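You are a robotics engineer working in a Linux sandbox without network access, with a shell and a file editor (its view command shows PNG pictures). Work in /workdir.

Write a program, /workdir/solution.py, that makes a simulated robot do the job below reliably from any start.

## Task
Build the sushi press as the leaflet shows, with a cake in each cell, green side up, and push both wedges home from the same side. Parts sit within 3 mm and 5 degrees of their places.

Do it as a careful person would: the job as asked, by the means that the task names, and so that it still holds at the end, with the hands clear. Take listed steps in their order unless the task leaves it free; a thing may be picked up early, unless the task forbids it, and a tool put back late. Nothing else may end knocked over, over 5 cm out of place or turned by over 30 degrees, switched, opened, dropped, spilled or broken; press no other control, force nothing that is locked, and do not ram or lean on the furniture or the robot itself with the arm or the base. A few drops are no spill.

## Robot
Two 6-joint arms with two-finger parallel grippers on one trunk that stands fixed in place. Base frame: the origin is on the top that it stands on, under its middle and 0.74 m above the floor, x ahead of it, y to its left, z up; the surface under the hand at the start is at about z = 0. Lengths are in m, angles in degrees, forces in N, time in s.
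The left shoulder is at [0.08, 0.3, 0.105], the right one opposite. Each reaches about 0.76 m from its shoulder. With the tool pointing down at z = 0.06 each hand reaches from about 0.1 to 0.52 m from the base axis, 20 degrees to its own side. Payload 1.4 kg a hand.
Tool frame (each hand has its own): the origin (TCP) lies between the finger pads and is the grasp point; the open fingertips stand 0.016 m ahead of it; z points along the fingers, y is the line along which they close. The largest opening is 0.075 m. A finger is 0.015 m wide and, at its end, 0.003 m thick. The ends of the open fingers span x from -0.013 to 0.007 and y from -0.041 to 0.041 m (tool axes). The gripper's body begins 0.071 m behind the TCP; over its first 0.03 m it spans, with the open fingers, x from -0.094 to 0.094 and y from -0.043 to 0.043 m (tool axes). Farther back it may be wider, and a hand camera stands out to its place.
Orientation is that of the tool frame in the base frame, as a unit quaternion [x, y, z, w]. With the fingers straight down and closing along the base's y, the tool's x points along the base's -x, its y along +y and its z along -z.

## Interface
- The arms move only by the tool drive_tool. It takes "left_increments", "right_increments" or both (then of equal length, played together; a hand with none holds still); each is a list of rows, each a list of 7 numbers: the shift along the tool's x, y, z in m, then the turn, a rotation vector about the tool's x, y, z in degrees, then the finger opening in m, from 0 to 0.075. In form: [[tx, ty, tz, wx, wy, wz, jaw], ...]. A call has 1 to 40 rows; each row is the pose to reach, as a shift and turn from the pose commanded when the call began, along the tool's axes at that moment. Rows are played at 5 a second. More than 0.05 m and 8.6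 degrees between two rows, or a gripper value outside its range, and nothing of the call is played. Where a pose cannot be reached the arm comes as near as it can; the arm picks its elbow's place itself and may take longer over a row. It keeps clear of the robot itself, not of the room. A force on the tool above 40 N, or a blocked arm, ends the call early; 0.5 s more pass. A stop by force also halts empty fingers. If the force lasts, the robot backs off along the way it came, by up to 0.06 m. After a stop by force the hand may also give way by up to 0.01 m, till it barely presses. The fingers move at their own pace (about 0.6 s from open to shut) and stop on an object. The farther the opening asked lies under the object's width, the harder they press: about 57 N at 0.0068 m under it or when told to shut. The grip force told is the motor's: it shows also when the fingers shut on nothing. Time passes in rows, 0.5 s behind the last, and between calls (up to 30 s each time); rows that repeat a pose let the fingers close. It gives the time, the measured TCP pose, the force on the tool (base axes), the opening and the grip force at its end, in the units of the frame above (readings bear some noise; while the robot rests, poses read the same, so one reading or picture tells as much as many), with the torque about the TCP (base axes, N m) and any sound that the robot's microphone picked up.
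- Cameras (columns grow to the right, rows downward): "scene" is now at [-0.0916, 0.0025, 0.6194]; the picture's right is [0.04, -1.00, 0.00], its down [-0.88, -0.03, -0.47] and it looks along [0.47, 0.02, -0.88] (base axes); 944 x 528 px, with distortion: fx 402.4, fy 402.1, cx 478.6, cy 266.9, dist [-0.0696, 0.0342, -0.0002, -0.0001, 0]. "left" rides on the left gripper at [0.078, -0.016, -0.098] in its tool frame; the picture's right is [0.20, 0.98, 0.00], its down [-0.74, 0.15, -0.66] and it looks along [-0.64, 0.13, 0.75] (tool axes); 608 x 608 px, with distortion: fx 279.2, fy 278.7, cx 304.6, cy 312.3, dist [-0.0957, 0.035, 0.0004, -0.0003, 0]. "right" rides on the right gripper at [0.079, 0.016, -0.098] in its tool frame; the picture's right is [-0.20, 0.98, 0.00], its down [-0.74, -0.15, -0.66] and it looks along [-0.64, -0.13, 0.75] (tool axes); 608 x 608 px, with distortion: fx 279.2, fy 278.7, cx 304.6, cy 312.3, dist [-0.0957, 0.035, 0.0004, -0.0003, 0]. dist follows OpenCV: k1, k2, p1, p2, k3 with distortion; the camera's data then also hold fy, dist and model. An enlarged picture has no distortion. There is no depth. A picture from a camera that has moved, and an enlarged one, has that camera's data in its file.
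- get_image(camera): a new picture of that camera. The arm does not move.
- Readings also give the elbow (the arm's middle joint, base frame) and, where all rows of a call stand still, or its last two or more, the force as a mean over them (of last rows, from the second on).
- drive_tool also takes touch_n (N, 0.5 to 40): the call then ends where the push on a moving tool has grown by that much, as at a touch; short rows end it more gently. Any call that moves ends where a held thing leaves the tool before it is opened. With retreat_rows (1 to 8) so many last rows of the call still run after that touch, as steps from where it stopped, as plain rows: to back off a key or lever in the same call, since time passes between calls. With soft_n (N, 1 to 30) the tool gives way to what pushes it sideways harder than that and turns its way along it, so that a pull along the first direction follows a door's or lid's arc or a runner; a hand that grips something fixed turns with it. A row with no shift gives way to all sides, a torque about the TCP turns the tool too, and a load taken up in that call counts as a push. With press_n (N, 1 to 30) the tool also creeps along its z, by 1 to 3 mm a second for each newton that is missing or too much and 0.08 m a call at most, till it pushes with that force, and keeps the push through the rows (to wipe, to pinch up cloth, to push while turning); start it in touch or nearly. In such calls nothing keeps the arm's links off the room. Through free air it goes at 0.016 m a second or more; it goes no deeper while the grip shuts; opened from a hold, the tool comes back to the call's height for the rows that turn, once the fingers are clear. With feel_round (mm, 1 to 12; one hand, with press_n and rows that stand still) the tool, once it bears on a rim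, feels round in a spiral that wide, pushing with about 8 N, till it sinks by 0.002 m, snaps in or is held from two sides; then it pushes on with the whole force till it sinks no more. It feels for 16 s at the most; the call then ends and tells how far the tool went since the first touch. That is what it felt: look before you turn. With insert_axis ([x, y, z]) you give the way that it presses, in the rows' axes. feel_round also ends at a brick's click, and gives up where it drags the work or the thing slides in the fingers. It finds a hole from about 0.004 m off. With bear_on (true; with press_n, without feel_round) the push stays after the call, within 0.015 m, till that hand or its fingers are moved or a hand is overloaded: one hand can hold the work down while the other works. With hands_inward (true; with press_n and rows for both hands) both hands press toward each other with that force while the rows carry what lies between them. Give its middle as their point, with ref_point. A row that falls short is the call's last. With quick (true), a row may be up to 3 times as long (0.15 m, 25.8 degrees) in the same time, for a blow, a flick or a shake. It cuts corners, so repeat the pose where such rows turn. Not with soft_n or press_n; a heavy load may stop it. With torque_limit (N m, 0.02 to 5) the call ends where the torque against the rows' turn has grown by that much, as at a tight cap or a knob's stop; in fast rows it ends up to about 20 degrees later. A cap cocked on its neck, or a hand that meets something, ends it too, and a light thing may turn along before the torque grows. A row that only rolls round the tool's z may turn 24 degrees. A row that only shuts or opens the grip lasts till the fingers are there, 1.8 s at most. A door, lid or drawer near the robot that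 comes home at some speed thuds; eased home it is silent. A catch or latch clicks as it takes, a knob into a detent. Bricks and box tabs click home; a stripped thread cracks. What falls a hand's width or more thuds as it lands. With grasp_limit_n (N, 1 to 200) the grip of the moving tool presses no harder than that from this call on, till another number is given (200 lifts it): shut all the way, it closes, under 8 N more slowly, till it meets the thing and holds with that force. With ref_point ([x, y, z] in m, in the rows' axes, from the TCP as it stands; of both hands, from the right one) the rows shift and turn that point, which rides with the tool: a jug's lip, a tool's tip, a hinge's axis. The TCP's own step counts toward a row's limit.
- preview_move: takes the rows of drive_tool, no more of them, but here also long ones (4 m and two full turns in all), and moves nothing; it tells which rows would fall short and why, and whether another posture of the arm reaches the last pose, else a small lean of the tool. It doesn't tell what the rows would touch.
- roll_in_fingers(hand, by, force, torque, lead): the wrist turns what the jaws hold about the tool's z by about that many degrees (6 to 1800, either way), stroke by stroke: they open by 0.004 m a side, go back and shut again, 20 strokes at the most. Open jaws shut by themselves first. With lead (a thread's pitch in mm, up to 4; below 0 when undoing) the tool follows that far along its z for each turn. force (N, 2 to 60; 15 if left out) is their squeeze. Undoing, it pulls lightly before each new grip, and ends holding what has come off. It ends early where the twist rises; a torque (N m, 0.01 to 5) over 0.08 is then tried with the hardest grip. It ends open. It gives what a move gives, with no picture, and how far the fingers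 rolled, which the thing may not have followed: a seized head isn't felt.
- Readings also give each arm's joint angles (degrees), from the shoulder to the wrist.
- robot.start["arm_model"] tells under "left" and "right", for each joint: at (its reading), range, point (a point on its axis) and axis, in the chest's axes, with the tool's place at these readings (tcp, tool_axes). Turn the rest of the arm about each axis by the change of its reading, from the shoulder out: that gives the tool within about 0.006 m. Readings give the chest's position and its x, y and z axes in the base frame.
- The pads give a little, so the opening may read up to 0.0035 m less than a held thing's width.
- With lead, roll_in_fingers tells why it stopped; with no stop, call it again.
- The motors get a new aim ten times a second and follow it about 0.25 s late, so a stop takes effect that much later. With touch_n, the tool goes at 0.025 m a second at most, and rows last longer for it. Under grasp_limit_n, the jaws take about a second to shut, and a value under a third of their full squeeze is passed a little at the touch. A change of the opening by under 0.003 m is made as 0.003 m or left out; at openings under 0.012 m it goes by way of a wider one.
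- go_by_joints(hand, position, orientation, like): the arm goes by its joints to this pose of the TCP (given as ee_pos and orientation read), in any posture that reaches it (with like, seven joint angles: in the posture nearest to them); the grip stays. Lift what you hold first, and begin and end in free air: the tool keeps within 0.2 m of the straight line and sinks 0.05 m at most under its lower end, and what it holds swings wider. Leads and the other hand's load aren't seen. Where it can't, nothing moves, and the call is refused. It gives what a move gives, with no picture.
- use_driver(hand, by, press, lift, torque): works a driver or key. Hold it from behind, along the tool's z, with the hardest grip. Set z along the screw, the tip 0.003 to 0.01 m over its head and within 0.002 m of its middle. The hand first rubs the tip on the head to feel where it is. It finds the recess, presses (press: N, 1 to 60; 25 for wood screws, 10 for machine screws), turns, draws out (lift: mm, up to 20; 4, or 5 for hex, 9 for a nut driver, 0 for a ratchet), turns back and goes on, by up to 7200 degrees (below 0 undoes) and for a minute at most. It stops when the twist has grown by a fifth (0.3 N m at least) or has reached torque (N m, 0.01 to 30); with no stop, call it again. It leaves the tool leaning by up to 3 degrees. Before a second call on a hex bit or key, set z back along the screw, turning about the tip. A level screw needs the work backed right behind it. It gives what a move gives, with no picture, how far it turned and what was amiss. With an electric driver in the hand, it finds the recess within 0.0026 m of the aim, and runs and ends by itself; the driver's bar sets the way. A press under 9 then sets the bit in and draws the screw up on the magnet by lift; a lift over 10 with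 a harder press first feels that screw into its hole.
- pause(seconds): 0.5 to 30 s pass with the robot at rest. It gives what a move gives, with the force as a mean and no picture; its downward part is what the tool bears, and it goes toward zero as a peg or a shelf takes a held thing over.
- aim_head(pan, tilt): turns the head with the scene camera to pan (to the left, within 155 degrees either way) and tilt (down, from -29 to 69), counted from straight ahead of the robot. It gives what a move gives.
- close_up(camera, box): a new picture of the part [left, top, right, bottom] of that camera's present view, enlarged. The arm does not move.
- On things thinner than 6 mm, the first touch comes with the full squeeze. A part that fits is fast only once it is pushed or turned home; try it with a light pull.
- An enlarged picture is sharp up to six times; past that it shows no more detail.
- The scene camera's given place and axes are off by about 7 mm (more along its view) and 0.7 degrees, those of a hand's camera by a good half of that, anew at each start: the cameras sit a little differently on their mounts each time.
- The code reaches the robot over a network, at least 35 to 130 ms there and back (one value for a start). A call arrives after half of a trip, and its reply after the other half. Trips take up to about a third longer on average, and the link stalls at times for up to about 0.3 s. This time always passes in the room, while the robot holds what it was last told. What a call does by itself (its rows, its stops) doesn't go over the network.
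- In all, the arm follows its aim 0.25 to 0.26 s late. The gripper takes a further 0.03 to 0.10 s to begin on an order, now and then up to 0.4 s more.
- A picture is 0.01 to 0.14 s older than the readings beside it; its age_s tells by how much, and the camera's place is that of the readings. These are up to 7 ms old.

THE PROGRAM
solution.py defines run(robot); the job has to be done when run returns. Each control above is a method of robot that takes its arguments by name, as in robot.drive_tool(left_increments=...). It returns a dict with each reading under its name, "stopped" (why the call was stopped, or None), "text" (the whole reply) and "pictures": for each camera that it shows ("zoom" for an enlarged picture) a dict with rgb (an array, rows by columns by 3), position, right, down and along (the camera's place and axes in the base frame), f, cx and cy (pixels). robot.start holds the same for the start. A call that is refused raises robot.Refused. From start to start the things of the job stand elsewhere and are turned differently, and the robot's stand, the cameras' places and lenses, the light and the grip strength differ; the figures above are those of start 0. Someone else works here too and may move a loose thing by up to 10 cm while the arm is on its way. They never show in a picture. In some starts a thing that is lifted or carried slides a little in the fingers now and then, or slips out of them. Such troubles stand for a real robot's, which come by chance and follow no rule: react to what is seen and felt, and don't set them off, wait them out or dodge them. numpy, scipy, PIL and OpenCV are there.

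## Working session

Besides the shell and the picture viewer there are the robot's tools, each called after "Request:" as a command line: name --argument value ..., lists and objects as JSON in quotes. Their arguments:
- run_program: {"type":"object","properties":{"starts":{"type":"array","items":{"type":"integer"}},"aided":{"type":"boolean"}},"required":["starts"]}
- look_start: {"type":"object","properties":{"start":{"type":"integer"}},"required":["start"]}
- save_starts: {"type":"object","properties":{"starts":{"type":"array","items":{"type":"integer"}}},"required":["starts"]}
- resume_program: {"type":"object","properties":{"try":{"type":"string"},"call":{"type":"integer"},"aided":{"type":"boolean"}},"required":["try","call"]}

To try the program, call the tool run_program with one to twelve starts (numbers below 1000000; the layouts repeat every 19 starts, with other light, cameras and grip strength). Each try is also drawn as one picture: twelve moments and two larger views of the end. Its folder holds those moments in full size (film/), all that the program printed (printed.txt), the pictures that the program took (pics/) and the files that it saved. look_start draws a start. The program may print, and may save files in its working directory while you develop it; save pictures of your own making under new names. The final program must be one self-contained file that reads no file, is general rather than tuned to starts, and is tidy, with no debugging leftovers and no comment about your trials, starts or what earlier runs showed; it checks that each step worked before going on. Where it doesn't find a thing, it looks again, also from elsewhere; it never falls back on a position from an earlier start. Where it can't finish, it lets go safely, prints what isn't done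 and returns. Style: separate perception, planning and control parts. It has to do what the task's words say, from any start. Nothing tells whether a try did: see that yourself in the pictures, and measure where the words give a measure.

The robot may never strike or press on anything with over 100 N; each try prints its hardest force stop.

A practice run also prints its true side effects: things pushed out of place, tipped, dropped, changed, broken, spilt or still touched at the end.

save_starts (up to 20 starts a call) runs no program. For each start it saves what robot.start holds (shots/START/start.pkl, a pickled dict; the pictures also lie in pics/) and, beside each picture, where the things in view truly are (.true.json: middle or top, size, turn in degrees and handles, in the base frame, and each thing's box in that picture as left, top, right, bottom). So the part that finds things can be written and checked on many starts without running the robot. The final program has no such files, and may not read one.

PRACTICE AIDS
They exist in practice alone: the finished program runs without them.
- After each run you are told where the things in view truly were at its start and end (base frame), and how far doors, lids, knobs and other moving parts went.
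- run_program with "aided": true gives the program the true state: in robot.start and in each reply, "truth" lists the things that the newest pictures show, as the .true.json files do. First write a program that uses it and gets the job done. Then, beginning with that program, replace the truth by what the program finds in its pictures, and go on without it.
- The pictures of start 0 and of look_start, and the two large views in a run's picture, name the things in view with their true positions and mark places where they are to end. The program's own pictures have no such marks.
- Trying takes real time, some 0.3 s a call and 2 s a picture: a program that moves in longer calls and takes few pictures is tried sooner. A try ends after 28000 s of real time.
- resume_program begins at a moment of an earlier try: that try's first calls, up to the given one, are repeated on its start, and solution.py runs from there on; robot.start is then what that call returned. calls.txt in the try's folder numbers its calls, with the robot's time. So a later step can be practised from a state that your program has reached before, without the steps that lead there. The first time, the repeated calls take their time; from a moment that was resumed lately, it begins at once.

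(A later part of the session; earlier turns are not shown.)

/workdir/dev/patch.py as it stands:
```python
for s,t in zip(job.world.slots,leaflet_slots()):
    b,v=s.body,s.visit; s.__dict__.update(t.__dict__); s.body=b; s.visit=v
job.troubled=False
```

```bash
cd /workdir && wc -l src/*.py && cat src/70_job.py
```

```text
    97 src/10_geometry.py
   131 src/20_solids.py
    43 src/22_robot_shapes.py
   113 src/24_shapes.py
   455 src/30_vision.py
   273 src/32_search.py
   146 src/34_world.py
   137 src/40_kinematics.py
   196 src/50_space.py
   101 src/52_grips.py
   335 src/54_routes.py
   178 src/60_arms.py
   376 src/62_eyes.py
   513 src/70_job.py
  3094 total

# ======================================================================================
# Control: the job
# ======================================================================================
FOLDED = np.array([0, 0, 0, 70, 0, 0]) * DEG
GROPING = (0, 0, 2.5, -2.5, 5, -5)
MOVES_PER_SLOT, PUSHES = 20, 4


class Job:
    """Builds the press slot by slot, and looks after each step whether it worked."""

    def __init__(self, robot):
        self.rig, self.world = Rig(robot), World()
        self.arms = {side: Arm(self.rig, side) for side in SIDES}
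        self.calibrations = {side: arm.calibration for side, arm in self.arms.items()}
        self.eyes, self.troubled = Eyes(self.rig, self.arms, self.world), False

    @contextlib.contextmanager
    def step(self, name):
        """A step that may go wrong; the table is then looked over before the next one."""
        try:
            yield
        except Trouble as trouble:
            print(f'{name}: {trouble}.')
            self.troubled = True

    # ---------------------------------------------------------------- getting about
    def mover(self, arm):
        others = [node for other in self.arms.values() if other is not arm for node in other.nodes()]
        return arm.mover(Space(self.world.obstacles(without=arm.held) + others))

    def travel(self, arm, q):
        margins = (10 * MM, 5 * MM) if arm.calibrated else (24 * MM, 14 * MM)
        path = self.mover(arm).path(arm.q, q, margins)
        if path is None:
            raise Trouble(f'no free way for the {arm.side} arm')
        arm.follow(path)

    def park(self, arm):
        if travel(arm.q, PARKED[arm.side]) > 30 * MM:
            self.travel(arm, PARKED[arm.side])

    def use(self, side):
        """Gets the other arm out of the way and this one ready."""
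        arm = self.arms[side]
        for other in self.arms.values():
            if other is not arm:
                self.park(other)
        if not arm.calibrated:
            self.calibrate(arm)
        return arm

    def calibrate(self, arm):
        """Looks at the press from postures that tell most about where the arm truly is."""
        base, good = self.world.base, 0
        arm.set_jaw(WIDEST)
        postures = self.mover(arm).viewpoints(base.T[:3, 3] + 0.04 * Z, (0.2, 0.32), [], 60)
        for _ in range(min(10, len(postures))):
            gains = [np.linalg.slogdet(arm.calibration.expected_camera(q)[1])[1] - 2 * travel(arm.q, q) for q in postures]
            self.travel(arm, postures.pop(int(np.argmax(gains))))
            if self.eyes.check_press():
                arm.calibration.doubt(1.0 * bool(good))
                raise Trouble('the press has been moved')
            view = self.eyes.hand_view(arm, base.corners() if good > 1 else None, 10 * MM)
            good += self.eyes.fit_press(arm, [view])
            if good == 5:
                arm.calibrated = True
                return
        arm.calibration.doubt(1.0 * bool(good))
        raise Trouble(f'the {arm.side} camera does not make out the press')

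    # ---------------------------------------------------------------- finding things
    def prepare(self):
        """Takes the arms out of the scene camera's way and finds the things on the table."""
        for arm in self.arms.values():
            arm.follow([arm.q, FOLDED, PARKED[arm.side]])
        pan = self.rig.readings['head pan, tilt'][0]
        for change in (0, 15, -15, 35, -35):
            self.eyes.aim_head(pan + change)
            wide = self.eyes.find_base()
            if wide:
                with self.step('Looking for the parts'):
                    self.sweep(self.eyes.survey(wide))
                return
        raise Trouble('the base of the press is not to be seen')

    def sweep(self, wide, needed=None):
        """Searches with the hands' cameras for missing parts where the scene camera could not see; for a needed kind, everywhere."""
        grid = np.stack(np.meshgrid(*[np.arange(*span, 0.02) for span in self.world.zone()], [0.02], indexing='ij'), -1)[:, :, 0]
        spots = grid.reshape(-1, 3)
        weights = np.where(wide.inside(wide.project(spots), 10) & wide.unhidden(spots, self.world.bodies), 1.0, 8.0)
        weights[(spots[:, 0] < 0.04) | ~in_sight(spots.mean(0) + 100 * Z, spots, self.world.obstacles()[1:], 0.0)] = 0.0
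        if self.world.lost_at is not None:
            weights *= 1 + 30 * (np.linalg.norm((spots - self.world.lost_at)[:, :2], axis=1) < 0.06)
        for _ in range(14):
            urgent = needed and self.lacks(needed)
            if not self.world.missing(RESTS) or self.holder() or not (urgent or (weights > 1).sum() > 12):
                return
            target = spots[(ndimage.gaussian_filter(weights.reshape(grid.shape[:2]), 3).ravel() * (weights > 0)).argmax()]
            weights[np.linalg.norm(spots - target, axis=1) < 0.05] = 0.0
            arm = self.use('left' if target[1] > 0 else 'right')
            if self.turn_camera_to(arm, target):
                view = self.eyes.search_missing(arm)
                near = np.linalg.norm(spots - arm.camera.T[:3, 3], axis=1) < 0.42
                weights[near & view.inside(view.project(spots), 50) & view.unhidden(spots, self.world.bodies)] = 0.0

    def lacks(self, kind):
        """Whether no part of that kind is known to lie about, or one of them has been lost."""
        lost = self.world.lost_at is not None and self.world.missing([kind])
        return bool(lost) or not any(body.kind == kind for body in self.world.loose())

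    def turn_camera_to(self, arm, target, without=None):
        """Takes the hand to a new place from which its camera sees a point; False if there is none."""
        self.back_off(arm)
        arm.set_jaw(WIDEST)
        postures = self.mover(arm).viewpoints(target, (0.17, 0.3), self.world.obstacles(without)[1:], 12)
        postures = [q for q in postures if travel(arm.q, q) > 60 * MM]
        if postures:
            self.travel(arm, min(postures, key=lambda q: travel(arm.q, q)))
        return bool(postures)

    # ---------------------------------------------------------------- taking a part
    def pick(self, slot):
        choice = choose_part(self.world, self.calibrations, slot)
        if choice is None:
            for body in self.world.loose():
                if body.kind == slot.kind:
                    self.look_again(body)
            raise Trouble(f'no {slot.kind} can be taken')
        router, visit = choice
        arm, body = self.use(visit.side), router.body
        self.hover(arm, visit.T, visit)
        if not self.eyes.fit_loose(arm, body):
            self.eyes.find_again(arm, body)
            return
        if body.kind != slot.kind:
            return
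        if body.kind != 'long wall' and slot is self.world.next_slot() and slot.has_taken(self.world.base, body):
            self.world.seat(slot, body)
            slot.visit = visit
            return
        planned, visit = visit, router.take(arm.side, visit.grip, body.T)
        if visit is None or np.greater(distance(visit.T, planned.T), (9 * MM, 12 * DEG)).any():
            return
        self.grasp(arm, body, visit)

    def look_again(self, body):
        """Looks for a part from close by; forgets it if it isn't there."""
        arm = self.use('left' if body.middle()[1] > 0 else 'right')
        self.turn_camera_to(arm, body.middle(), body)
        self.eyes.find_again(arm, body)

    def back_off(self, arm):
        way = self.mover(arm).way_out(arm.q, 20 * MM)
        if way:
            arm.follow(way)

    def grasp(self, arm, body, visit):
        grip = visit.grip
        arm.jaw = visit.jaw
        body.failed_grips += (grip.T,)
        arm.slide(moved(visit.T, visit.away))
        arm.feel_to(moved(visit.T, 4 * MM * unit(visit.away)), LIGHT_TOUCH)
        if arm.feel_to(visit.T, LIGHT_TOUCH) > 3 * MM:
            arm.slide(moved(visit.T, visit.away))
            raise Trouble(f'the fingers met something on their way to the {body.kind}')
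        if body.kind == 'cake':
            arm.shut_softly(grip.width)
        else:
            arm.set_jaw(0.0, grasp_limit_n=SQUEEZE)
        if not least_width(body.kind, grip.width) < arm.width() < grip.width + 3 * MM:
            if body.kind in CROSS_WALLS and grip.width < 12 * MM and 4 * MM < arm.width() < 11 * MM:
                body.thickness += np.sign(arm.width() - grip.width)
                self.world.sort_cross_walls()
            arm.set_jaw(max(visit.jaw, min(arm.width() + 6 * MM, WIDEST)))
            arm.slide(moved(visit.T, visit.away))
            raise Trouble(f'the fingers did not close on the {body.kind} as they should')
        arm.take_hold(body, grip)
        height = body.middle()[2]
        arm.slide(moved(arm.tool(), FIRST_LIFT * Z))
        seen = self.eyes.fit_held(arm, self.eyes.hand_view(arm, body.corners(), 10 * MM), first=True)
        if body.middle()[2] < height + FIRST_LIFT / 2:
            self.release(arm, visit)
            raise Trouble(f'the {body.kind} did not come up with the fingers')
        body.failed_grips = body.failed_grips[:-1]
        if seen and body.kind != 'cake' and grip.flush:
            self.eyes.learn_from_grip(arm, grip)

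    # ---------------------------------------------------------------- putting it down
    def put(self, arm, slot):
        self.check_walls()
        router = Router(self.world, self.calibrations, arm.held, slot)
        visit = router.next_visit(arm.side, arm.grip())
        if visit is None:
            raise Trouble(f'no place for the {arm.held.kind} as it is held')
        if visit.drop is None:
            self.set_down(arm, visit)
        else:
            self.insert(arm, slot, router, visit)

    def check_walls(self):
        """Checks the press and its long walls, which fall over easily; True if the press has been moved."""
        has_moved = self.eyes.check_press()
        if self.eyes.toppled_walls():
            raise Trouble('a long wall does not show in its groove')
        return has_moved

    def carry_to(self, arm, part):
        """Carries the held part to a pose; False if a look before the last stretch shows that it has slid in the fingers."""
        planned = part @ arm.grip().T
        way = self.mover(arm).way_out(arm.calibration.joints(planned), 10 * MM)
        if way and len(way) > 1:
            self.travel(arm, way[-1])
            self.look_at_held(arm)
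            if np.greater(distance(part @ arm.grip().T, planned), (5 * MM, 4 * DEG)).any():
                return False
        self.travel(arm, arm.calibration.joints(part @ arm.grip().T))
        return True

    def look_at_held(self, arm, *points):
        """Fits the held part anew and gives the hand's view, which also shows the points."""
        view = self.eyes.hand_view(arm, np.vstack([arm.held.corners(), *points]), 15 * MM)
        self.eyes.fit_held(arm, view)
        return view

    def release(self, arm, visit):
        arm.let_go(visit.jaw)
        if arm.slide(moved(arm.tool(), visit.away)):
            raise Trouble('the opened hand is caught')

    def set_down(self, arm, visit):
        body = arm.held
        if not self.carry_to(arm, moved(visit.part, 15 * MM * Z)):
            return
        arm.feel_to(moved(visit.part, -3 * MM * Z) @ arm.grip().T, LIGHT_TOUCH)
        self.release(arm, visit)
        body.T = self.world.ground().resting_prior(body, 1, 1).mean
        body.rested += (body.T,)

    def insert(self, arm, slot, router, visit):
        body, base, slot.visit = arm.held, self.world.base, visit
        home = inverse(base.T) @ moved(visit.part, -visit.drop * router.way)

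        def part_at(out):
            return base.T @ moved(home, out * slot.way)
        if not self.carry_to(arm, part_at(slot.clear)):
            return
        self.align(arm, part_at(slot.clear), part_at(0))
        visit = router.seat(arm.side, arm.grip(), part_at(0))
        if visit is None or visit.cost > slot.visit.cost + 2.5:
            return
        mouth = slot.entry + 5 * MM
        if slot.clear > mouth + 10 * MM:
            arm.feel_to(part_at(mouth) @ arm.grip().T, LIGHT_TOUCH)
            self.align(arm, part_at(mouth), part_at(0))
        for attempt, aside in enumerate(GROPING[:1] if body.kind == 'cake' else GROPING):
            unsure = aside * (0.6 if body.kind == 'wedge' else 1) * MM * unit(np.cross(arm.tool()[:3, 1], router.way))
            if attempt:
                arm.slide(part_at(mouth) @ arm.grip().T)
                if self.check_walls():
                    break
                self.align(arm, moved(part_at(mouth), unsure), part_at(0))
            if body.kind == 'wedge':
                entered = self.thread(arm, moved(part_at(slot.entry - 8 * MM), unsure), part_at(visit.drop))
            elif body.kind == 'cake':
                entered = all(self.ease_down(arm, part_at(out)) for out in (slot.entry - 4.5 * MM, visit.drop))
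            else:
                entered = body.kind not in CROSS_WALLS or self.ease_down(arm, moved(part_at(slot.entry - 4.5 * MM), unsure))
                entered = entered and self.lower(arm, moved(part_at(visit.drop), unsure), not visit.drop)
                # A part that jams well inside is let go there: drawn back, it could lift the press.
                entered |= body.T[2, 3] < part_at(slot.entry - 12 * MM)[2, 3]
            if entered:
                self.release(arm, visit)
                self.world.seat(slot, body)
                slot.visit = visit
                self.confirm(arm, slot)
                return
            print(f'The {slot.name} stuck short of its place.')
        arm.slide(moved(arm.tool(), (part_at(slot.clear) - body.T)[:3, 3]))

    def lower(self, arm, part, to_rest):
        """Lowers the held part to a pose, and a little beyond if it is to come to rest there; False if it sticks."""
        beyond = 1.5 * MM * to_rest
        force = LIGHT_TOUCH if arm.held.kind in ('cake', 'lid') else FIRM_TOUCH
        arm.feel_to(moved(part, -beyond * Z) @ arm.grip().T, force)
        return arm.held.T[2, 3] - part[2, 3] < 2.5 * MM

    def thread(self, arm, begun, home):
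        """Puts a wedge's tip into its post and slides it on along the bar; False if the tip missed.

        The light press yields to a miss unfelt, so this is told from a picture.
        """
        arm.feel_to(begun @ arm.grip().T, LIGHT_TOUCH)
        view = self.look_at_held(arm, apply(home, arm.held.shape.corners))
        reckoned = arm.held.T[2, 3]
        if not self.eyes.fit_pushed_press(arm, view) or (inverse(arm.held.T) @ begun)[1, 3] > 4.5 * MM:
            return False
        on_bar = home[2, 3] - 0.3 * MM - np.clip(arm.held.T[2, 3] - reckoned, -1 * MM, 2 * MM)
        for part in (begun, home):
            arm.feel_to(moved(part, (on_bar - part[2, 3]) * Z) @ arm.grip().T, LIGHT_TOUCH)
        return True

    def ease_down(self, arm, part):
        """Lowers the held part a short way; False if it met something. It then turns in the grip, mostly unfelt."""
        reached, before = self.lower(arm, part, False), arm.held.corners()
        self.look_at_held(arm)
        return reached and np.linalg.norm(arm.held.corners() - before, axis=1).max() < (3.5 if arm.held.kind == 'cake' else 2.5) * MM

    def align(self, arm, part, home):
        """Brings the held part to a pose by the press, as the hand's camera sees them both."""
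        corners = arm.held.shape.corners
        for _ in range(4):
            view = self.look_at_held(arm, apply(home, corners))
            if not self.eyes.fit_press(arm, [view]) and not self.eyes.fit_press(arm, [self.eyes.hand_view(arm)]):
                arm.calibration.doubt(0.15)
                raise Trouble('the press does not show where it should')
            if arm.held.kind == 'bar':
                self.eyes.fit_bar_ends(arm.held)
                arm.held_at = arm.held.local
            error = np.linalg.norm(arm.held.corners() - apply(part, corners), axis=1).max()
            if error > 0.6 * MM and 1.5 * MM < arm.feel_to(part @ arm.grip().T, FIRM_TOUCH) < 4 * MM:
                arm.feel_to(part @ arm.grip().T, FIRM_TOUCH)
            if error < 2.5 * MM:
                return

    def inspect(self, arm, slot, from_here):
        """Fits a part that was let go in its slot, if need be also from elsewhere; False if it doesn't show."""
        body, seen = slot.body, False
        for attempt in range(not from_here, 3):
            if attempt and not self.turn_camera_to(arm, slot.top(self.world.base), body):
                break
            self.world.seat(slot, body)
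            seen = self.eyes.fit_seated(arm, slot, slot.visit.drop or 0.0)
            if seen and (attempt or slot.has_taken(self.world.base, body)):
                break
        return seen

    def confirm(self, arm, slot, from_here=True):
        """Looks whether the part has gone into its place; if not, it counts as loose again."""
        body, seen = slot.body, self.inspect(arm, slot, from_here)
        if seen and slot.has_taken(self.world.base, body):
            if body.kind != 'wedge':
                self.world.seat(slot, body)
            return True
        print(f'The {slot.name} does not sit in its place.')
        self.world.unseat(slot)
        if not seen:
            self.world.forget(body)
        return False

    # ---------------------------------------------------------------- the wedges
    def drive_home(self, slot):
        """Looks at a wedge in its post and pushes it to its depth; True if it was there already."""
        base, further, visit = self.world.base, 0.0, wedge_squeeze(self.world, self.calibrations, slot)
        arm = self.use(visit.side)
        self.hover(arm, visit.T, visit)
        for push in range(PUSHES):
            if not self.confirm(arm, slot):
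                return False
            if slot.holds(base, slot.body):
                return push == 0
            depth = slot.offset(base, slot.body)[0][1]
            further -= np.clip(depth / 2, -1 * MM, 1 * MM) * bool(push)
            if not -19 * MM < depth < PLAY['wedge'][0][1] * MM:
                self.reset_wedge(self.use(slot.visit.side), slot)
            visit = wedge_squeeze(self.world, self.calibrations, slot, further)
            arm = self.use(visit.side)
            self.squeeze_in(arm, slot, visit)
        self.confirm(arm, slot)
        return False

    def squeeze_in(self, arm, slot, visit):
        behind = np.clip(slot.offset(self.world.base, slot.body)[0][1] + 9 * MM, -11 * MM, 0) * visit.part[:3, 1]
        self.hover(arm, moved(visit.T, behind), visit)
        self.eyes.fit_press(arm, [self.eyes.hand_view(arm, slot.body.corners(), 60 * MM)], without=slot.body)
        if arm.feel_to(moved(visit.T, behind), LIGHT_TOUCH) < 4 * MM:
            arm.slide(visit.T)
            for jaw in visit.grip.width + np.array([12, 8, 4, 0]) * MM:
                arm.set_jaw(jaw, grasp_limit_n=GENTLE_SQUEEZE)
            arm.set_jaw(visit.jaw)
        arm.slide(moved(arm.tool(), visit.away))
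        self.eyes.check_press()

    def reset_wedge(self, arm, slot):
        """Takes a wedge that is too deep or too far out by the head again, and leaves it just short of its place."""
        base, body, visit = self.world.base, slot.body, slot.visit
        grip, depth = shift(y=-3 * MM) @ visit.grip.T, slot.offset(base, body)[0][1]
        self.hover(arm, body.T @ grip, visit)
        arm.feel_to(body.T @ grip, LIGHT_TOUCH)
        arm.set_jaw(0.0, grasp_limit_n=GENTLE_SQUEEZE)
        if abs(arm.width() - visit.grip.width) < 2 * MM:
            for along in (depth, -slot.drops[0]):
                body.T = slot.poses(base)[0] @ shift(y=along)
                arm.feel_to(body.T @ grip, LIGHT_TOUCH)
        arm.set_jaw(visit.jaw)
        arm.slide(moved(arm.tool(), visit.away))

    def hover(self, arm, T, visit):
        """Brings the hand, opened as for the visit, to where it would set out for a pose."""
        if abs(arm.jaw - visit.jaw) > 1 * MM:
            self.back_off(arm)
            arm.set_jaw(visit.jaw)
        if distance(arm.tool(), moved(T, visit.away))[0] > 20 * MM or distance(arm.tool(), T)[1] > 10 * DEG:
            self.travel(arm, arm.calibration.joints(moved(T, visit.away)))
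        else:
            arm.slide(moved(T, visit.away))

    # ---------------------------------------------------------------- the whole
    def holder(self):
        return next((arm for arm in self.arms.values() if arm.held), None)

    def recover(self):
        """Finds out anew where things are after something went wrong."""
        for arm in self.arms.values():
            if arm.has_lost_hold():
                body = arm.part_with()
                self.back_off(arm)
                arm.set_jaw(WIDEST)
                self.eyes.find_again(arm, body)
        for arm in self.arms.values():
            self.park(arm)
        wide, slot = self.eyes.survey(), self.world.next_slot()
        if self.holder() or self.reclaim(slot):
            return
        self.sweep(wide, slot.kind)
        if self.lacks(slot.kind):
            raise Trouble(f'a {slot.kind} is not to be found')

    def reclaim(self, slot):
        """Looks whether a part that was lost or doubted at its slot lies in it after all."""
        world = self.world
        there = [body for body in world.loose() if body.kind == slot.kind and slot.is_near(world.base, body.middle(), 15 * MM)]
        fallen = world.missing([slot.kind]) and world.lost_at is not None and slot.is_near(world.base, world.lost_at, 0.1)
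        if not slot.visit or not (there or fallen):
            return False
        arm = self.use(slot.visit.side)
        if not there:
            there = [Body(slot.kind, slot.poses(world.base)[0])]
            world.bodies += there
        world.seat(slot, there[0])
        return self.confirm(arm, slot, from_here=False)

    def advance(self, slot):
        """Makes one move toward filling a slot. What lies on the press out of its turn is taken off first."""
        world, arm = self.world, self.holder()
        if arm and arm.held.kind == slot.kind:
            self.put(arm, slot)
        elif arm:
            self.unload(arm)
        else:
            strays = [body for body in world.loose() if body.kind != slot.kind and world.on_press(body)]
            self.pick(world.next_slot(max(strays, key=lambda body: body.middle()[2]).kind) if strays else slot)

    def fill(self):
        """Works on the first empty slot till none is left; False if one of them takes too many moves."""
        world = self.world
        while slot := world.next_slot():
            slot.moves += 1
            if slot.moves > MOVES_PER_SLOT:
                return False
            with self.step(f'The {slot.name}'):
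                if self.troubled or (not self.holder() and self.lacks(slot.kind)):
                    self.recover()
                self.troubled = False
                if world.next_slot() is slot:
                    self.advance(slot)
            if slot.body:
                world.lost_at = None
        return True

    def build(self):
        """Fills the slots in their order. Work on one wedge can loosen the other, so they are seen to in turn."""
        self.prepare()
        wedges = [slot for slot in self.world.slots if slot.kind == 'wedge']
        for round_ in range(1, 2 * PUSHES):
            if not self.fill():
                return
            with self.step('Pushing a wedge home'):
                if self.drive_home(wedges[round_ % 2]) and round_ > 1 and not self.world.unfinished():
                    return

    def unload(self, arm):
        """Lays the held part on the table or, if no place is found there, on whatever is under it."""
        slot = next(slot for slot in self.world.slots if slot.kind == arm.held.kind)
        router = Router(self.world, self.calibrations, arm.held, slot)
        visit = router.relay(arm.side, arm.grip())[1] or router.lay_aside(arm.side, arm.grip())
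        if visit:
            self.set_down(arm, visit)
        else:
            arm.feel_to(moved(arm.tool(), -arm.held.corners()[:, 2].min() * Z), LIGHT_TOUCH)
            arm.let_go(min(arm.width() + 10 * MM, WIDEST))

    def leave(self):
        """Empties both hands and takes them clear."""
        for arm in sorted(self.arms.values(), key=lambda arm: arm.held is None):
            for _ in range(6):
                with self.step(f'Clearing the {arm.side} hand'):
                    if arm.has_lost_hold():
                        arm.part_with()
                    if not arm.held:
                        self.park(arm)
                        break
                    self.unload(arm)


def run(robot):
    job = Job(robot)
    with job.step('Giving up'):
        job.build()
    job.leave()
    undone = [slot.name for slot in job.world.unfinished()]
    print('Not in place: ' + ', '.join(undone) + '.' if undone else 'The press is built.')
```

```bash
cd /workdir && cat src/60_arms.py && cat dev/tail.py
```

```text
# ======================================================================================
# Control: the arms
# ======================================================================================
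ROW_SHIFT, ROW_TURN, LEG_ROWS = 40 * MM, 8 * DEG, 18
LIGHT_TOUCH, FIRM_TOUCH, SURE_TOUCH = 5.0, 8.0, 12.0
SQUEEZE, GENTLE_SQUEEZE = 40.0, 15.0


class Trouble(Exception):
    """A step did not work."""


class Rig:
    """The robot and its latest readings."""

    def __init__(self, robot):
        self.robot, self.readings = robot, dict(robot.start)

    def call(self, control, **arguments):
        try:
            reply = getattr(self.robot, control)(**arguments)
        except self.robot.Refused as refusal:
            raise Trouble(f'{control} was refused: {refusal}') from None
        self.readings.update(reply)
        return reply


def least_width(kind, width):
    """The least opening that the fingers read while they hold a part that wide."""
    return width - (13 * MM if kind == 'cake' else max(3.5 * MM, 0.12 * width))


def legs(side, path):
    """Cuts a path of joint angles at its corners into legs of tool poses, each of which sets off and ends gently."""
    qs = [path[0]]
    for a, b in zip(path, path[1:]):
        count = math.ceil(travel(a, b) / (10 * MM) - 1e-6)
        qs += [a + (b - a) * (i + 1) / count for i in range(count)]
    poses, steps = [tool_pose(side, q) for q in qs], np.diff(qs, axis=0)
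    rows = np.cumsum([0] + [max(*np.divide(distance(A, B), (ROW_SHIFT, ROW_TURN)), np.abs(step).max() / ROW_TURN)
                            for A, B, step in zip(poses, poses[1:], steps)])
    corners = [i + 1 for i, (u, v) in enumerate(zip(steps, steps[1:])) if unit(u) @ unit(v) < math.cos(25 * DEG)]
    ends = rows[[0] + corners + [-1]]
    for begin, end in zip(ends, ends[1:]):
        cuts = np.linspace(begin, end, math.ceil((end - begin) / LEG_ROWS) + 1)
        for first, last in zip(cuts, cuts[1:]):
            shares = np.linspace(0, 1, math.ceil(1.5 * (last - first)) + 3)[1:]
            stations = first + (last - first) * shares ** 2 * (3 - 2 * shares)
            yield [tool_pose(side, q) for q in np.transpose([np.interp(stations, rows, joint) for joint in np.transpose(qs)])]


class Arm:
    """One arm: where it reads that it is, where it truly is, what it holds, and its moves."""

    def __init__(self, rig, side):
        self.rig, self.side, self.jaw = rig, side, WIDEST
        self.calibration = Calibration(side, inverse(self._told_tool()) @ told_pose(rig.robot.start['pictures'][side]))
        self.camera, self.calibrated = Node(np.eye(4)), False
        self.held, self.held_width, self.held_at = None, 0.0, None
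        self.update(self._told_tool())
        self.command, self.free_moves = self.reading, 0

    def _told_tool(self):
        readings = self.rig.readings
        return pose(readings[f'{self.side}_ee_pos'], Rotation.from_quat(readings[f'{self.side}_orientation']).as_matrix())

    def update(self, reading):
        self.reading, self.q = reading, joint_angles(self.side, reading)
        self.camera.T = self.calibration.tool(self.q) @ self.calibration.mount()

    def tool(self):
        return self.camera.T @ inverse(self.calibration.mount())

    def width(self):
        return self.rig.readings[f'{self.side}_gripper_width']

    def grip(self):
        return Grip(self.held.kind, inverse(self.held.T) @ self.tool(), self.held_width)

    def nodes(self):
        return arm_nodes(self.calibration, self.q, self.width())

    def mover(self, space):
        load = self.held and (inverse(self.tool()) @ self.held.T, PART_CLOUDS[self.held.kind])
        return Mover(self.calibration, space, max(self.jaw, self.width()), load)

    def drive(self, poses, **options):
        """Plays tool poses as the arm would read them; gives the reason if it was stopped.

        Rows count from the pose last commanded, which is never told: the readings scatter round it, so it is averaged.
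        """
        twists = [to_twist(inverse(self.command) @ T) for T in poses]
        rows = [[*map(float, v[:3]), *map(float, v[3:] / DEG), float(self.jaw)] for v in twists]
        stopped = self.rig.call('drive_tool', **{f'{self.side}_increments': rows}, **options)['stopped']
        self.update(self._told_tool())
        missed = distance(poses[-1], self.reading)[0]
        if stopped or missed > 6 * MM:
            self.command, self.free_moves = self.reading, 0
        elif np.abs(twists).max() > 1e-4:
            self.free_moves += 1
            self.command = blend(poses[-1], self.reading, max(0.45 if missed > 1.8 * MM else 0.12, 1 / (self.free_moves + 1)))
        if stopped and self.held and 'left the tool' in stopped:
            return self.drive([self.command]) or stopped
        if self.has_lost_hold():
            raise Trouble(f'the {self.held.kind} has slipped from the fingers')
        return stopped

    def follow(self, path):
        for leg in legs(self.side, path):
            stopped = self.drive(leg)
            if stopped:
                raise Trouble(f'the {self.side} arm was stopped: {stopped}')

    def slide(self, T, **options):
        """Moves the tool straight to a true pose; gives the reason if it was stopped."""
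        q = self.calibration.joints(T)
        if joint_margin(q) < -1.5 * DEG:
            raise Trouble(f'a pose is beyond the reach of the {self.side} arm')
        goal = tool_pose(self.side, q)
        length, angle = distance(self.command, goal)
        return self.drive(line(self.command, goal, max(8 * MM, length / 38), max(3 * DEG, angle / 38)) + [goal], **options)

    def feel_to(self, T, force):
        """Slides toward a pose till it is there or something is in the way; gives the distance left.

        The joints' friction can feel like a touch, so after each stop it goes on more firmly.
        """
        left = distance(self.tool(), T)[0]
        for _ in range(8):
            stopped, before = self.slide(T, touch_n=force), left
            left = distance(self.tool(), T)[0]
            if not stopped or left < 1 * MM or (before - left < 1 * MM and force >= SURE_TOUCH):
                break
            force = min(1.6 * force, 1.4 * SURE_TOUCH)
        return left

    def set_jaw(self, jaw, **options):
        self.jaw = jaw
        for _ in range(5):
            before = self.width()
            self.drive([self.command], **options)
            if abs(self.width() - jaw) < 1 * MM or abs(self.width() - before) < 0.4 * MM:
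                break

    def shut_softly(self, width):
        """Grips a cake. The least squeeze, which leaves no dent, varies; a feeble grip is let go and taken anew."""
        opening = self.jaw
        for attempt, (squeeze, share) in enumerate([(1.0, 0.9)] + [(1.5, 0.9)] * 4 + [(2.0, 0.9)] * 4 + [(2.0, 0.94)] * 4, 1):
            self.set_jaw(0.0, grasp_limit_n=squeeze)
            if self.width() < share * width:
                return
            self.set_jaw(opening - attempt % 3 * MM)

    def take_hold(self, body, grip):
        """Notes that a body sits in the fingers. Their pads have centred it and turned it square to them."""
        pads, planned = inverse(body.T) @ self.tool() @ PAD, grip.square @ PAD
        closing = planned[:3, 1]
        squared = frame(pads[:3, 3] + closing * (closing @ (planned - pads)[:3, 3]),
                        pads[:3, 2] - closing * (closing @ pads[:3, 2]), closing)
        body.T = self.tool() @ PAD @ inverse(squared)
        body.ride_on(self.camera)
        self.held, self.held_width, self.held_at = body, grip.width, body.local

    def has_lost_hold(self):
        return self.held is not None and self.width() < least_width(self.held.kind, self.held_width)

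    def part_with(self):
        """Notes that the held body no longer rides in the fingers; gives it."""
        body, self.held = self.held, None
        body.ride_on(None)
        body.shape, body.grain = SHAPES[body.kind], None
        return body

    def let_go(self, jaw):
        self.part_with()
        self.set_jaw(jaw)


# ---------------- dev harness ----------------
import pickle,time,traceback,sys,os
np.set_printoptions(precision=1,suppress=True,linewidth=200)
_log=open('dev.txt','w'); _t0=time.time(); _n=[0]; _job=[None]; _truth=[[]]; _pic=[0]
_NAMES={'sushi press base':'base','long mould wall':'long wall','thick end wall':'end wall','thin divider':'divider','knotweed sushi cake':'cake','pressing lid':'lid','cross bar':'bar','wedge':'wedge','sushi mould board':'mould board','sushi cake board':'cake board'}
def L(*a):
    print('%4.0f %4.0f #%d'%(time.time()-_t0,_job[0].rig.readings.get('time_s',0) if _job[0] else 0,_n[0]),*a,file=_log,flush=True)
def _tw(T): return to_twist(T)/np.r_[[MM]*3,[DEG]*3]
_still={}
def _watch(truth):
    for t in truth:
        if t['name'] in _NAMES and 'board' not in t['name'] and 'base' not in t['name']: continue
        if 'bowl' in t['name']: continue
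        c=np.array(t.get('centre',t.get('top',[0,0,0])),float); s=_still.setdefault(t['name'],[c,c])
        if np.linalg.norm(c-s[1])>3*MM: L('!! TRUE MOVE',t['name'],(c-s[1])/MM); s[1]=c
class _Robot:
    def __init__(s,r):
        s.r=r; s.start=r.start; s.Refused=r.Refused; s.f=None if os.environ.get('REPLAY') else open('calls.pkl','wb'); s.save('start',{},r.start); _truth[0]=r.start.get('truth',[])
    def save(s,name,kw,rep):
        if s.f is None: return
        rep=dict(rep); rep['pictures']={k:dict(p,rgb=cv2.imencode('.png',np.ascontiguousarray(p['rgb']),[cv2.IMWRITE_PNG_COMPRESSION,1])[1]) for k,p in (rep.get('pictures') or {}).items()}
        pickle.dump((name,kw,rep),s.f); s.f.flush()
    def __getattr__(s,name):
        def f(**kw):
            rep=getattr(s.r,name)(**kw); _n[0]+=1; s.save(name,kw,rep)
            if rep.get('truth'): _truth[0]=rep['truth']; _watch(rep['truth'])
            if name=='drive_tool':
                side='left' if 'left_increments' in kw else 'right'
                snd=[l for l in rep.get('text','').split('\n') if 'sound' in l.lower() or 'heard' in l.lower()]
                if rep['stopped'] or snd or 'touch_n' in kw or 'short' in rep.get('text',''): L('      drive',side,len(kw[side+'_increments']),np.array(kw[side+'_increments'][-1][:3])/MM,{k:v for k,v in kw.items() if 'incr' not in k},'F',np.array(rep[side+'_contact_force']),'w %.1f'%(rep[side+'_gripper_width']/MM),(rep['stopped'] or '')[:70],snd or '','SHORT' if 'short' in rep.get('text','') else '')
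            return rep
        return f
def _err(b):
    ts=[t for t in _truth[0] if _NAMES.get(t['name'])==b.kind]
    if not ts: return ''
    t=min(ts,key=lambda t:np.linalg.norm(b.middle()-t['centre']))
    return 'err %s yaw %.0f/%.0f tilt %.0f/%.0f'%((b.middle()-t['centre'])/MM,math.atan2(b.T[1,0],b.T[0,0])/DEG,t['yaw'],math.acos(min(1,b.T[2,2]))/DEG,t['tilt'])
def _true_off(slot,w):
    ts=[t for t in _truth[0] if _NAMES.get(t['name'])==slot.kind]; bs=[t for t in _truth[0] if t['name']=='sushi press base']
    if not ts or not bs: return ''
    c=np.array(bs[0]['centre'])*(1,1,0); B=max((pose(c)@turn(Z,bs[0]['yaw']*DEG+k) for k in (0,math.pi)),key=lambda T:T[0,1])
    o=min((apply(inverse(B),t['centre'])-apply(slot.local,SHAPES[slot.kind].centre) for t in ts),key=np.linalg.norm)
    return 'TRUE %s'%(o/MM)
def _draw(views,bodies,tag):
    for view in views:
        im=np.ascontiguousarray((255*(view.rgb[...,::-1]/255)**.75).astype(np.uint8))
        for b in bodies:
            if not view.shows(b): continue
            t=Trace(view,b,_job[0].world.bodies,most=500)
            for u in view.project(apply(b.T,t.points)): cv2.circle(im,tuple(np.round(u*16).astype(int)),12,(255,0,0) if b.carrier is not view.camera else (0,0,255),-1,cv2.LINE_AA,4)
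        cv2.putText(im,'%d %s'%(_n[0],tag),(4,16),0,.55,(0,255,255),2)
        os.makedirs('ov',exist_ok=True); _pic[0]+=1; cv2.imwrite('ov/%03d_%03d_%s.jpg'%(_n[0],_pic[0],tag),im)
def _wrap(cls,name,after=None,before=None):
    f=getattr(cls,name)
    def g(s,*a,**k):
        c=before(s,*a,**k) if before else None
        r=f(s,*a,**k)
        if after: after(s,r,c,*a,**k)
        return r
    setattr(cls,name,g)
_last=[None]; _views=[]
_locate=locate
def locate(*a,**k):
    r=_locate(*a,**k); _last[0]='%.2f/%d'%r[:2]; return r
_wrap(Eyes,'hand_view',lambda s,r,c,*a,**k:_views.append(r) or _views.__delitem__(slice(0,-5)))
_wrap(Eyes,'scene_view',lambda s,r,c,*a,**k:_views.append(r) or _views.__delitem__(slice(0,-5)))
def _a(s,r,c,arm,views,without=None):
    L('    press',arm.side,r,_last[0],'cam moved',_tw(inverse(c)@arm.camera.T),'mount',arm.calibration.state[12:15]/MM,'sd',np.sqrt(np.diag(arm.calibration.covariance)[12:15])/MM)
    if without is None: _draw(views,s.world.bodies,'press')
_wrap(Eyes,'fit_press',_a,lambda s,arm,*a,**k:arm.camera.T)
def _a(s,r,c,arm,view,**k):
    P=inverse(arm.tool()@PAD); L('    held',r,_last[0],'moved',_tw(P@arm.held.T@inverse(P@c)),'w %.1f'%(arm.width()/MM),_err(arm.held))
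    _draw([view],[arm.held],'held')
_wrap(Eyes,'fit_bar_ends',lambda s,r,c,b:(L('    ends',_last[0],(b.middle()-c)/MM,_err(b),'base',_err(s.world.base)),_draw(_views[-1:],[b],'ends')),lambda s,b:b.middle())
_wrap(Eyes,'fit_held',_a,lambda s,arm,view,**k:arm.held.T)
def _a(s,r,c,arm,body):
    L('    loose',body.kind,r,_last[0],'moved',_tw(inverse(c[0])@body.T),'cam',_tw(inverse(c[1])@arm.camera.T),_err(body)); _draw(_views[-1:],s.world.bodies,'loose')
_wrap(Eyes,'fit_loose',_a,lambda s,arm,body:(body.T,arm.camera.T))
def _a(s,r,c,arm,slot,fall):
    o,a=slot.offset(s.world.base,slot.body); L('    seated',r,_last[0],o/MM,_true_off(slot,s.world),'%.1f deg'%(a/DEG),_err(slot.body)); _draw(_views[-1:],s.world.bodies,'seated')
_wrap(Eyes,'fit_seated',_a)
_wrap(Eyes,'fit_pushed_press',lambda s,r,c,arm,view:(L('    pushed',r,_last[0],'wedge by',(arm.held.middle()-c)/MM),_draw([view],s.world.bodies,'pushed')),lambda s,arm,view:arm.held.middle())
_wrap(Eyes,'check_press',lambda s,r,c,*a:L('    check moved' if r else '    check',r,_last[0],_tw(inverse(c)@s.world.base.T)),lambda s,*a:s.world.base.T)
def _a(s,r,c,*a):
    L('  survey: missing',s.world.missing(COUNTS),'cam',_tw(inverse(s.scene_prior.mean)@s.scene.T))
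    for b in s.world.bodies: L('      %-11s q%.2f'%(b.kind,b.quality),b.middle()/MM,'tilt %.0f'%(math.acos(min(1,b.T[2,2]))/DEG),_err(b))
    _draw(_views[-5:],s.world.bodies,'survey')
_wrap(Eyes,'survey',_a)
_wrap(Eyes,'search_missing',lambda s,r,c,arm:(L('    sweep missing',s.world.missing(RESTS)),_draw([r],s.world.bodies,'sweep')))
_wrap(Eyes,'find_again',lambda s,r,c,arm,b:(L('    find again',b in s.world.bodies,b.middle()/MM,_err(b)),_draw(_views[-1:],s.world.bodies,'again')))
def _v(v): return v and '%s w%.0f tilt %.0f %s jaw %.0f g%.1f c%.1f drop %s at %s'%(v.side,v.grip.width/MM,math.acos(min(1,-v.T[2,2]))/DEG,'cam-low' if v.T[2,0]<-.1 else 'cam-high' if v.T[2,0]>.1 else '',v.jaw/MM,getattr(v.grip,'cost',0),v.cost,v.drop,v.T[:3,3]/MM)
_choose=choose_part
def choose_part(w,c,slot):
    r=_choose(w,c,slot); L('PICK',slot.name,r and _v(r[1]),r and (r[1].grip.askew/DEG if r[1].grip.askew.any() else '')); return r
_wrap(Router,'next_visit',lambda s,r,c,*a:L('PUT',_v(r)))
_wrap(Arm,'feel_to',lambda s,r,c,T,f:L('    feel_to left %.1f'%(r/MM),(s.tool()[:3,3]-T[:3,3])/MM,'%.1f deg'%(distance(s.tool(),T)[1]/DEG)))
_wrap(Arm,'set_jaw',lambda s,r,c,jaw,**k:k and L('    shut',k,'w %.1f'%(s.width()/MM),'N',s.rig.readings[s.side+'_gripper_force']))
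_wrap(Job,'__init__',lambda s,r,c,*a:_job.__setitem__(0,s))
import io
class _P(pickle.Pickler):
    def persistent_id(s,o):
        if isinstance(o,Shape): return next((k for k,v in SHAPES.items() if v is o),'cake')
        if isinstance(o,_Robot): return '@robot'
        if isinstance(o,type) and globals().get(o.__name__) is o: return '@'+o.__name__
        if isinstance(o,np.ndarray) and o.dtype==np.uint8 and o.ndim==3: return ('rgb',o.shape)
def _unsnap(data,robot):
    class U(pickle.Unpickler):
        def persistent_load(s,k):
            return np.broadcast_to(np.uint8(0),k[1]) if isinstance(k,tuple) else robot if k=='@robot' else globals()[k[1:]] if k[0]=='@' else SHAPES[k]
    return U(io.BytesIO(data)).load()
def _snap(tag,*extra):
    b=io.BytesIO(); _P(b).dump((_job[0],extra,_truth[0]))
    with open('snaps.pkl','ab') as f: pickle.dump((_n[0],tag,b.getvalue()),f)
def _snaps(d):
    f=open(d+'/snaps.pkl','rb'); out=[]
    while True:
        try: out.append(pickle.load(f))
        except EOFError: return out
_SNAP=[True]
for _name in ('fit_loose','find_again','fit_seated','fit_held','fit_press'):
    _wrap(Eyes,_name,None,lambda s,arm,*a,_name=_name,**k:_SNAP[0] and _snap(_name,arm,*[x for x in a if not isinstance(x,(View,list))]))
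for _name in ('pick','put'):
    _wrap(Job,_name,None,lambda s,*a,_name=_name:_SNAP[0] and _snap(_name,*a))
_print=print
def print(*a,**k):
    _print(*a,**k)
    if not k: L('!!',*a)
_run=run; _Job=Job
def run(robot):
    global Job
    robot=_Robot(robot)
    if robot.start['time_s']>0:
        d,n=open('/workdir/dev/resume.txt').read().split(); _n[0]=int(n)
        job,extra,_=_unsnap([x for x in _snaps(d) if x[0]==int(n)][-1][2],robot); _job[0]=job
        Job.__new__=lambda c,*a:job; Job.__init__=lambda s,r:None; Job.prepare=lambda s:None
        if os.path.exists('/workdir/dev/patch.py'): 
            g=dict(globals(),job=job,extra=extra); exec(open('/workdir/dev/patch.py').read(),g)
            if g.get('STOP'): return
    try: _run(robot)
    except Exception: print(traceback.format_exc()[-1500:])
    L('end')
    try: _judge(robot)
    except Exception: print(traceback.format_exc()[-600:])
def _judge(robot):
    if not _truth[0]: return
    robot.get_image(camera='scene'); w=_job[0].world; bad=[]; out=[]
    bs=[t for t in _truth[0] if t['name']=='sushi press base'][0]
    B=max((pose(np.array(bs['centre'])*(1,1,0))@turn(Z,bs['yaw']*DEG+k) for k in (0,math.pi)),key=lambda T:T[0,1])
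    for slot in w.slots:
        ts=[t for t in _truth[0] if _NAMES.get(t['name'])==slot.kind]
        if slot.kind=='cake': ts=[t for t in ts if np.linalg.norm(apply(inverse(B),t['centre'])-apply(slot.local,SHAPES['cake'].centre))<25*MM]
        if not ts and slot.kind=='cake' and slot.body: continue
        if not ts: bad.append(slot.name+' unseen'); continue
        o,t=min((((apply(inverse(B),t['centre'])-apply(slot.local,SHAPES[slot.kind].centre))/MM,t) for t in ts),key=lambda x:np.linalg.norm(x[0]))
        if np.linalg.norm(o)>(7 if slot.kind=='cake' else 2.6) or t['tilt']>4: bad.append('%s %s t%d'%(slot.name,o.round(),t['tilt']))
        if slot.kind=='wedge': out.append(round(o[1],1))
    print('JUDGE','FAIL '+'; '.join(bad)[:300] if bad else 'OK','wedges',*out,{k:((v[1]-v[0])/MM).round().tolist() for k,v in _still.items() if np.linalg.norm(v[1]-v[0])>3*MM} or '')
```

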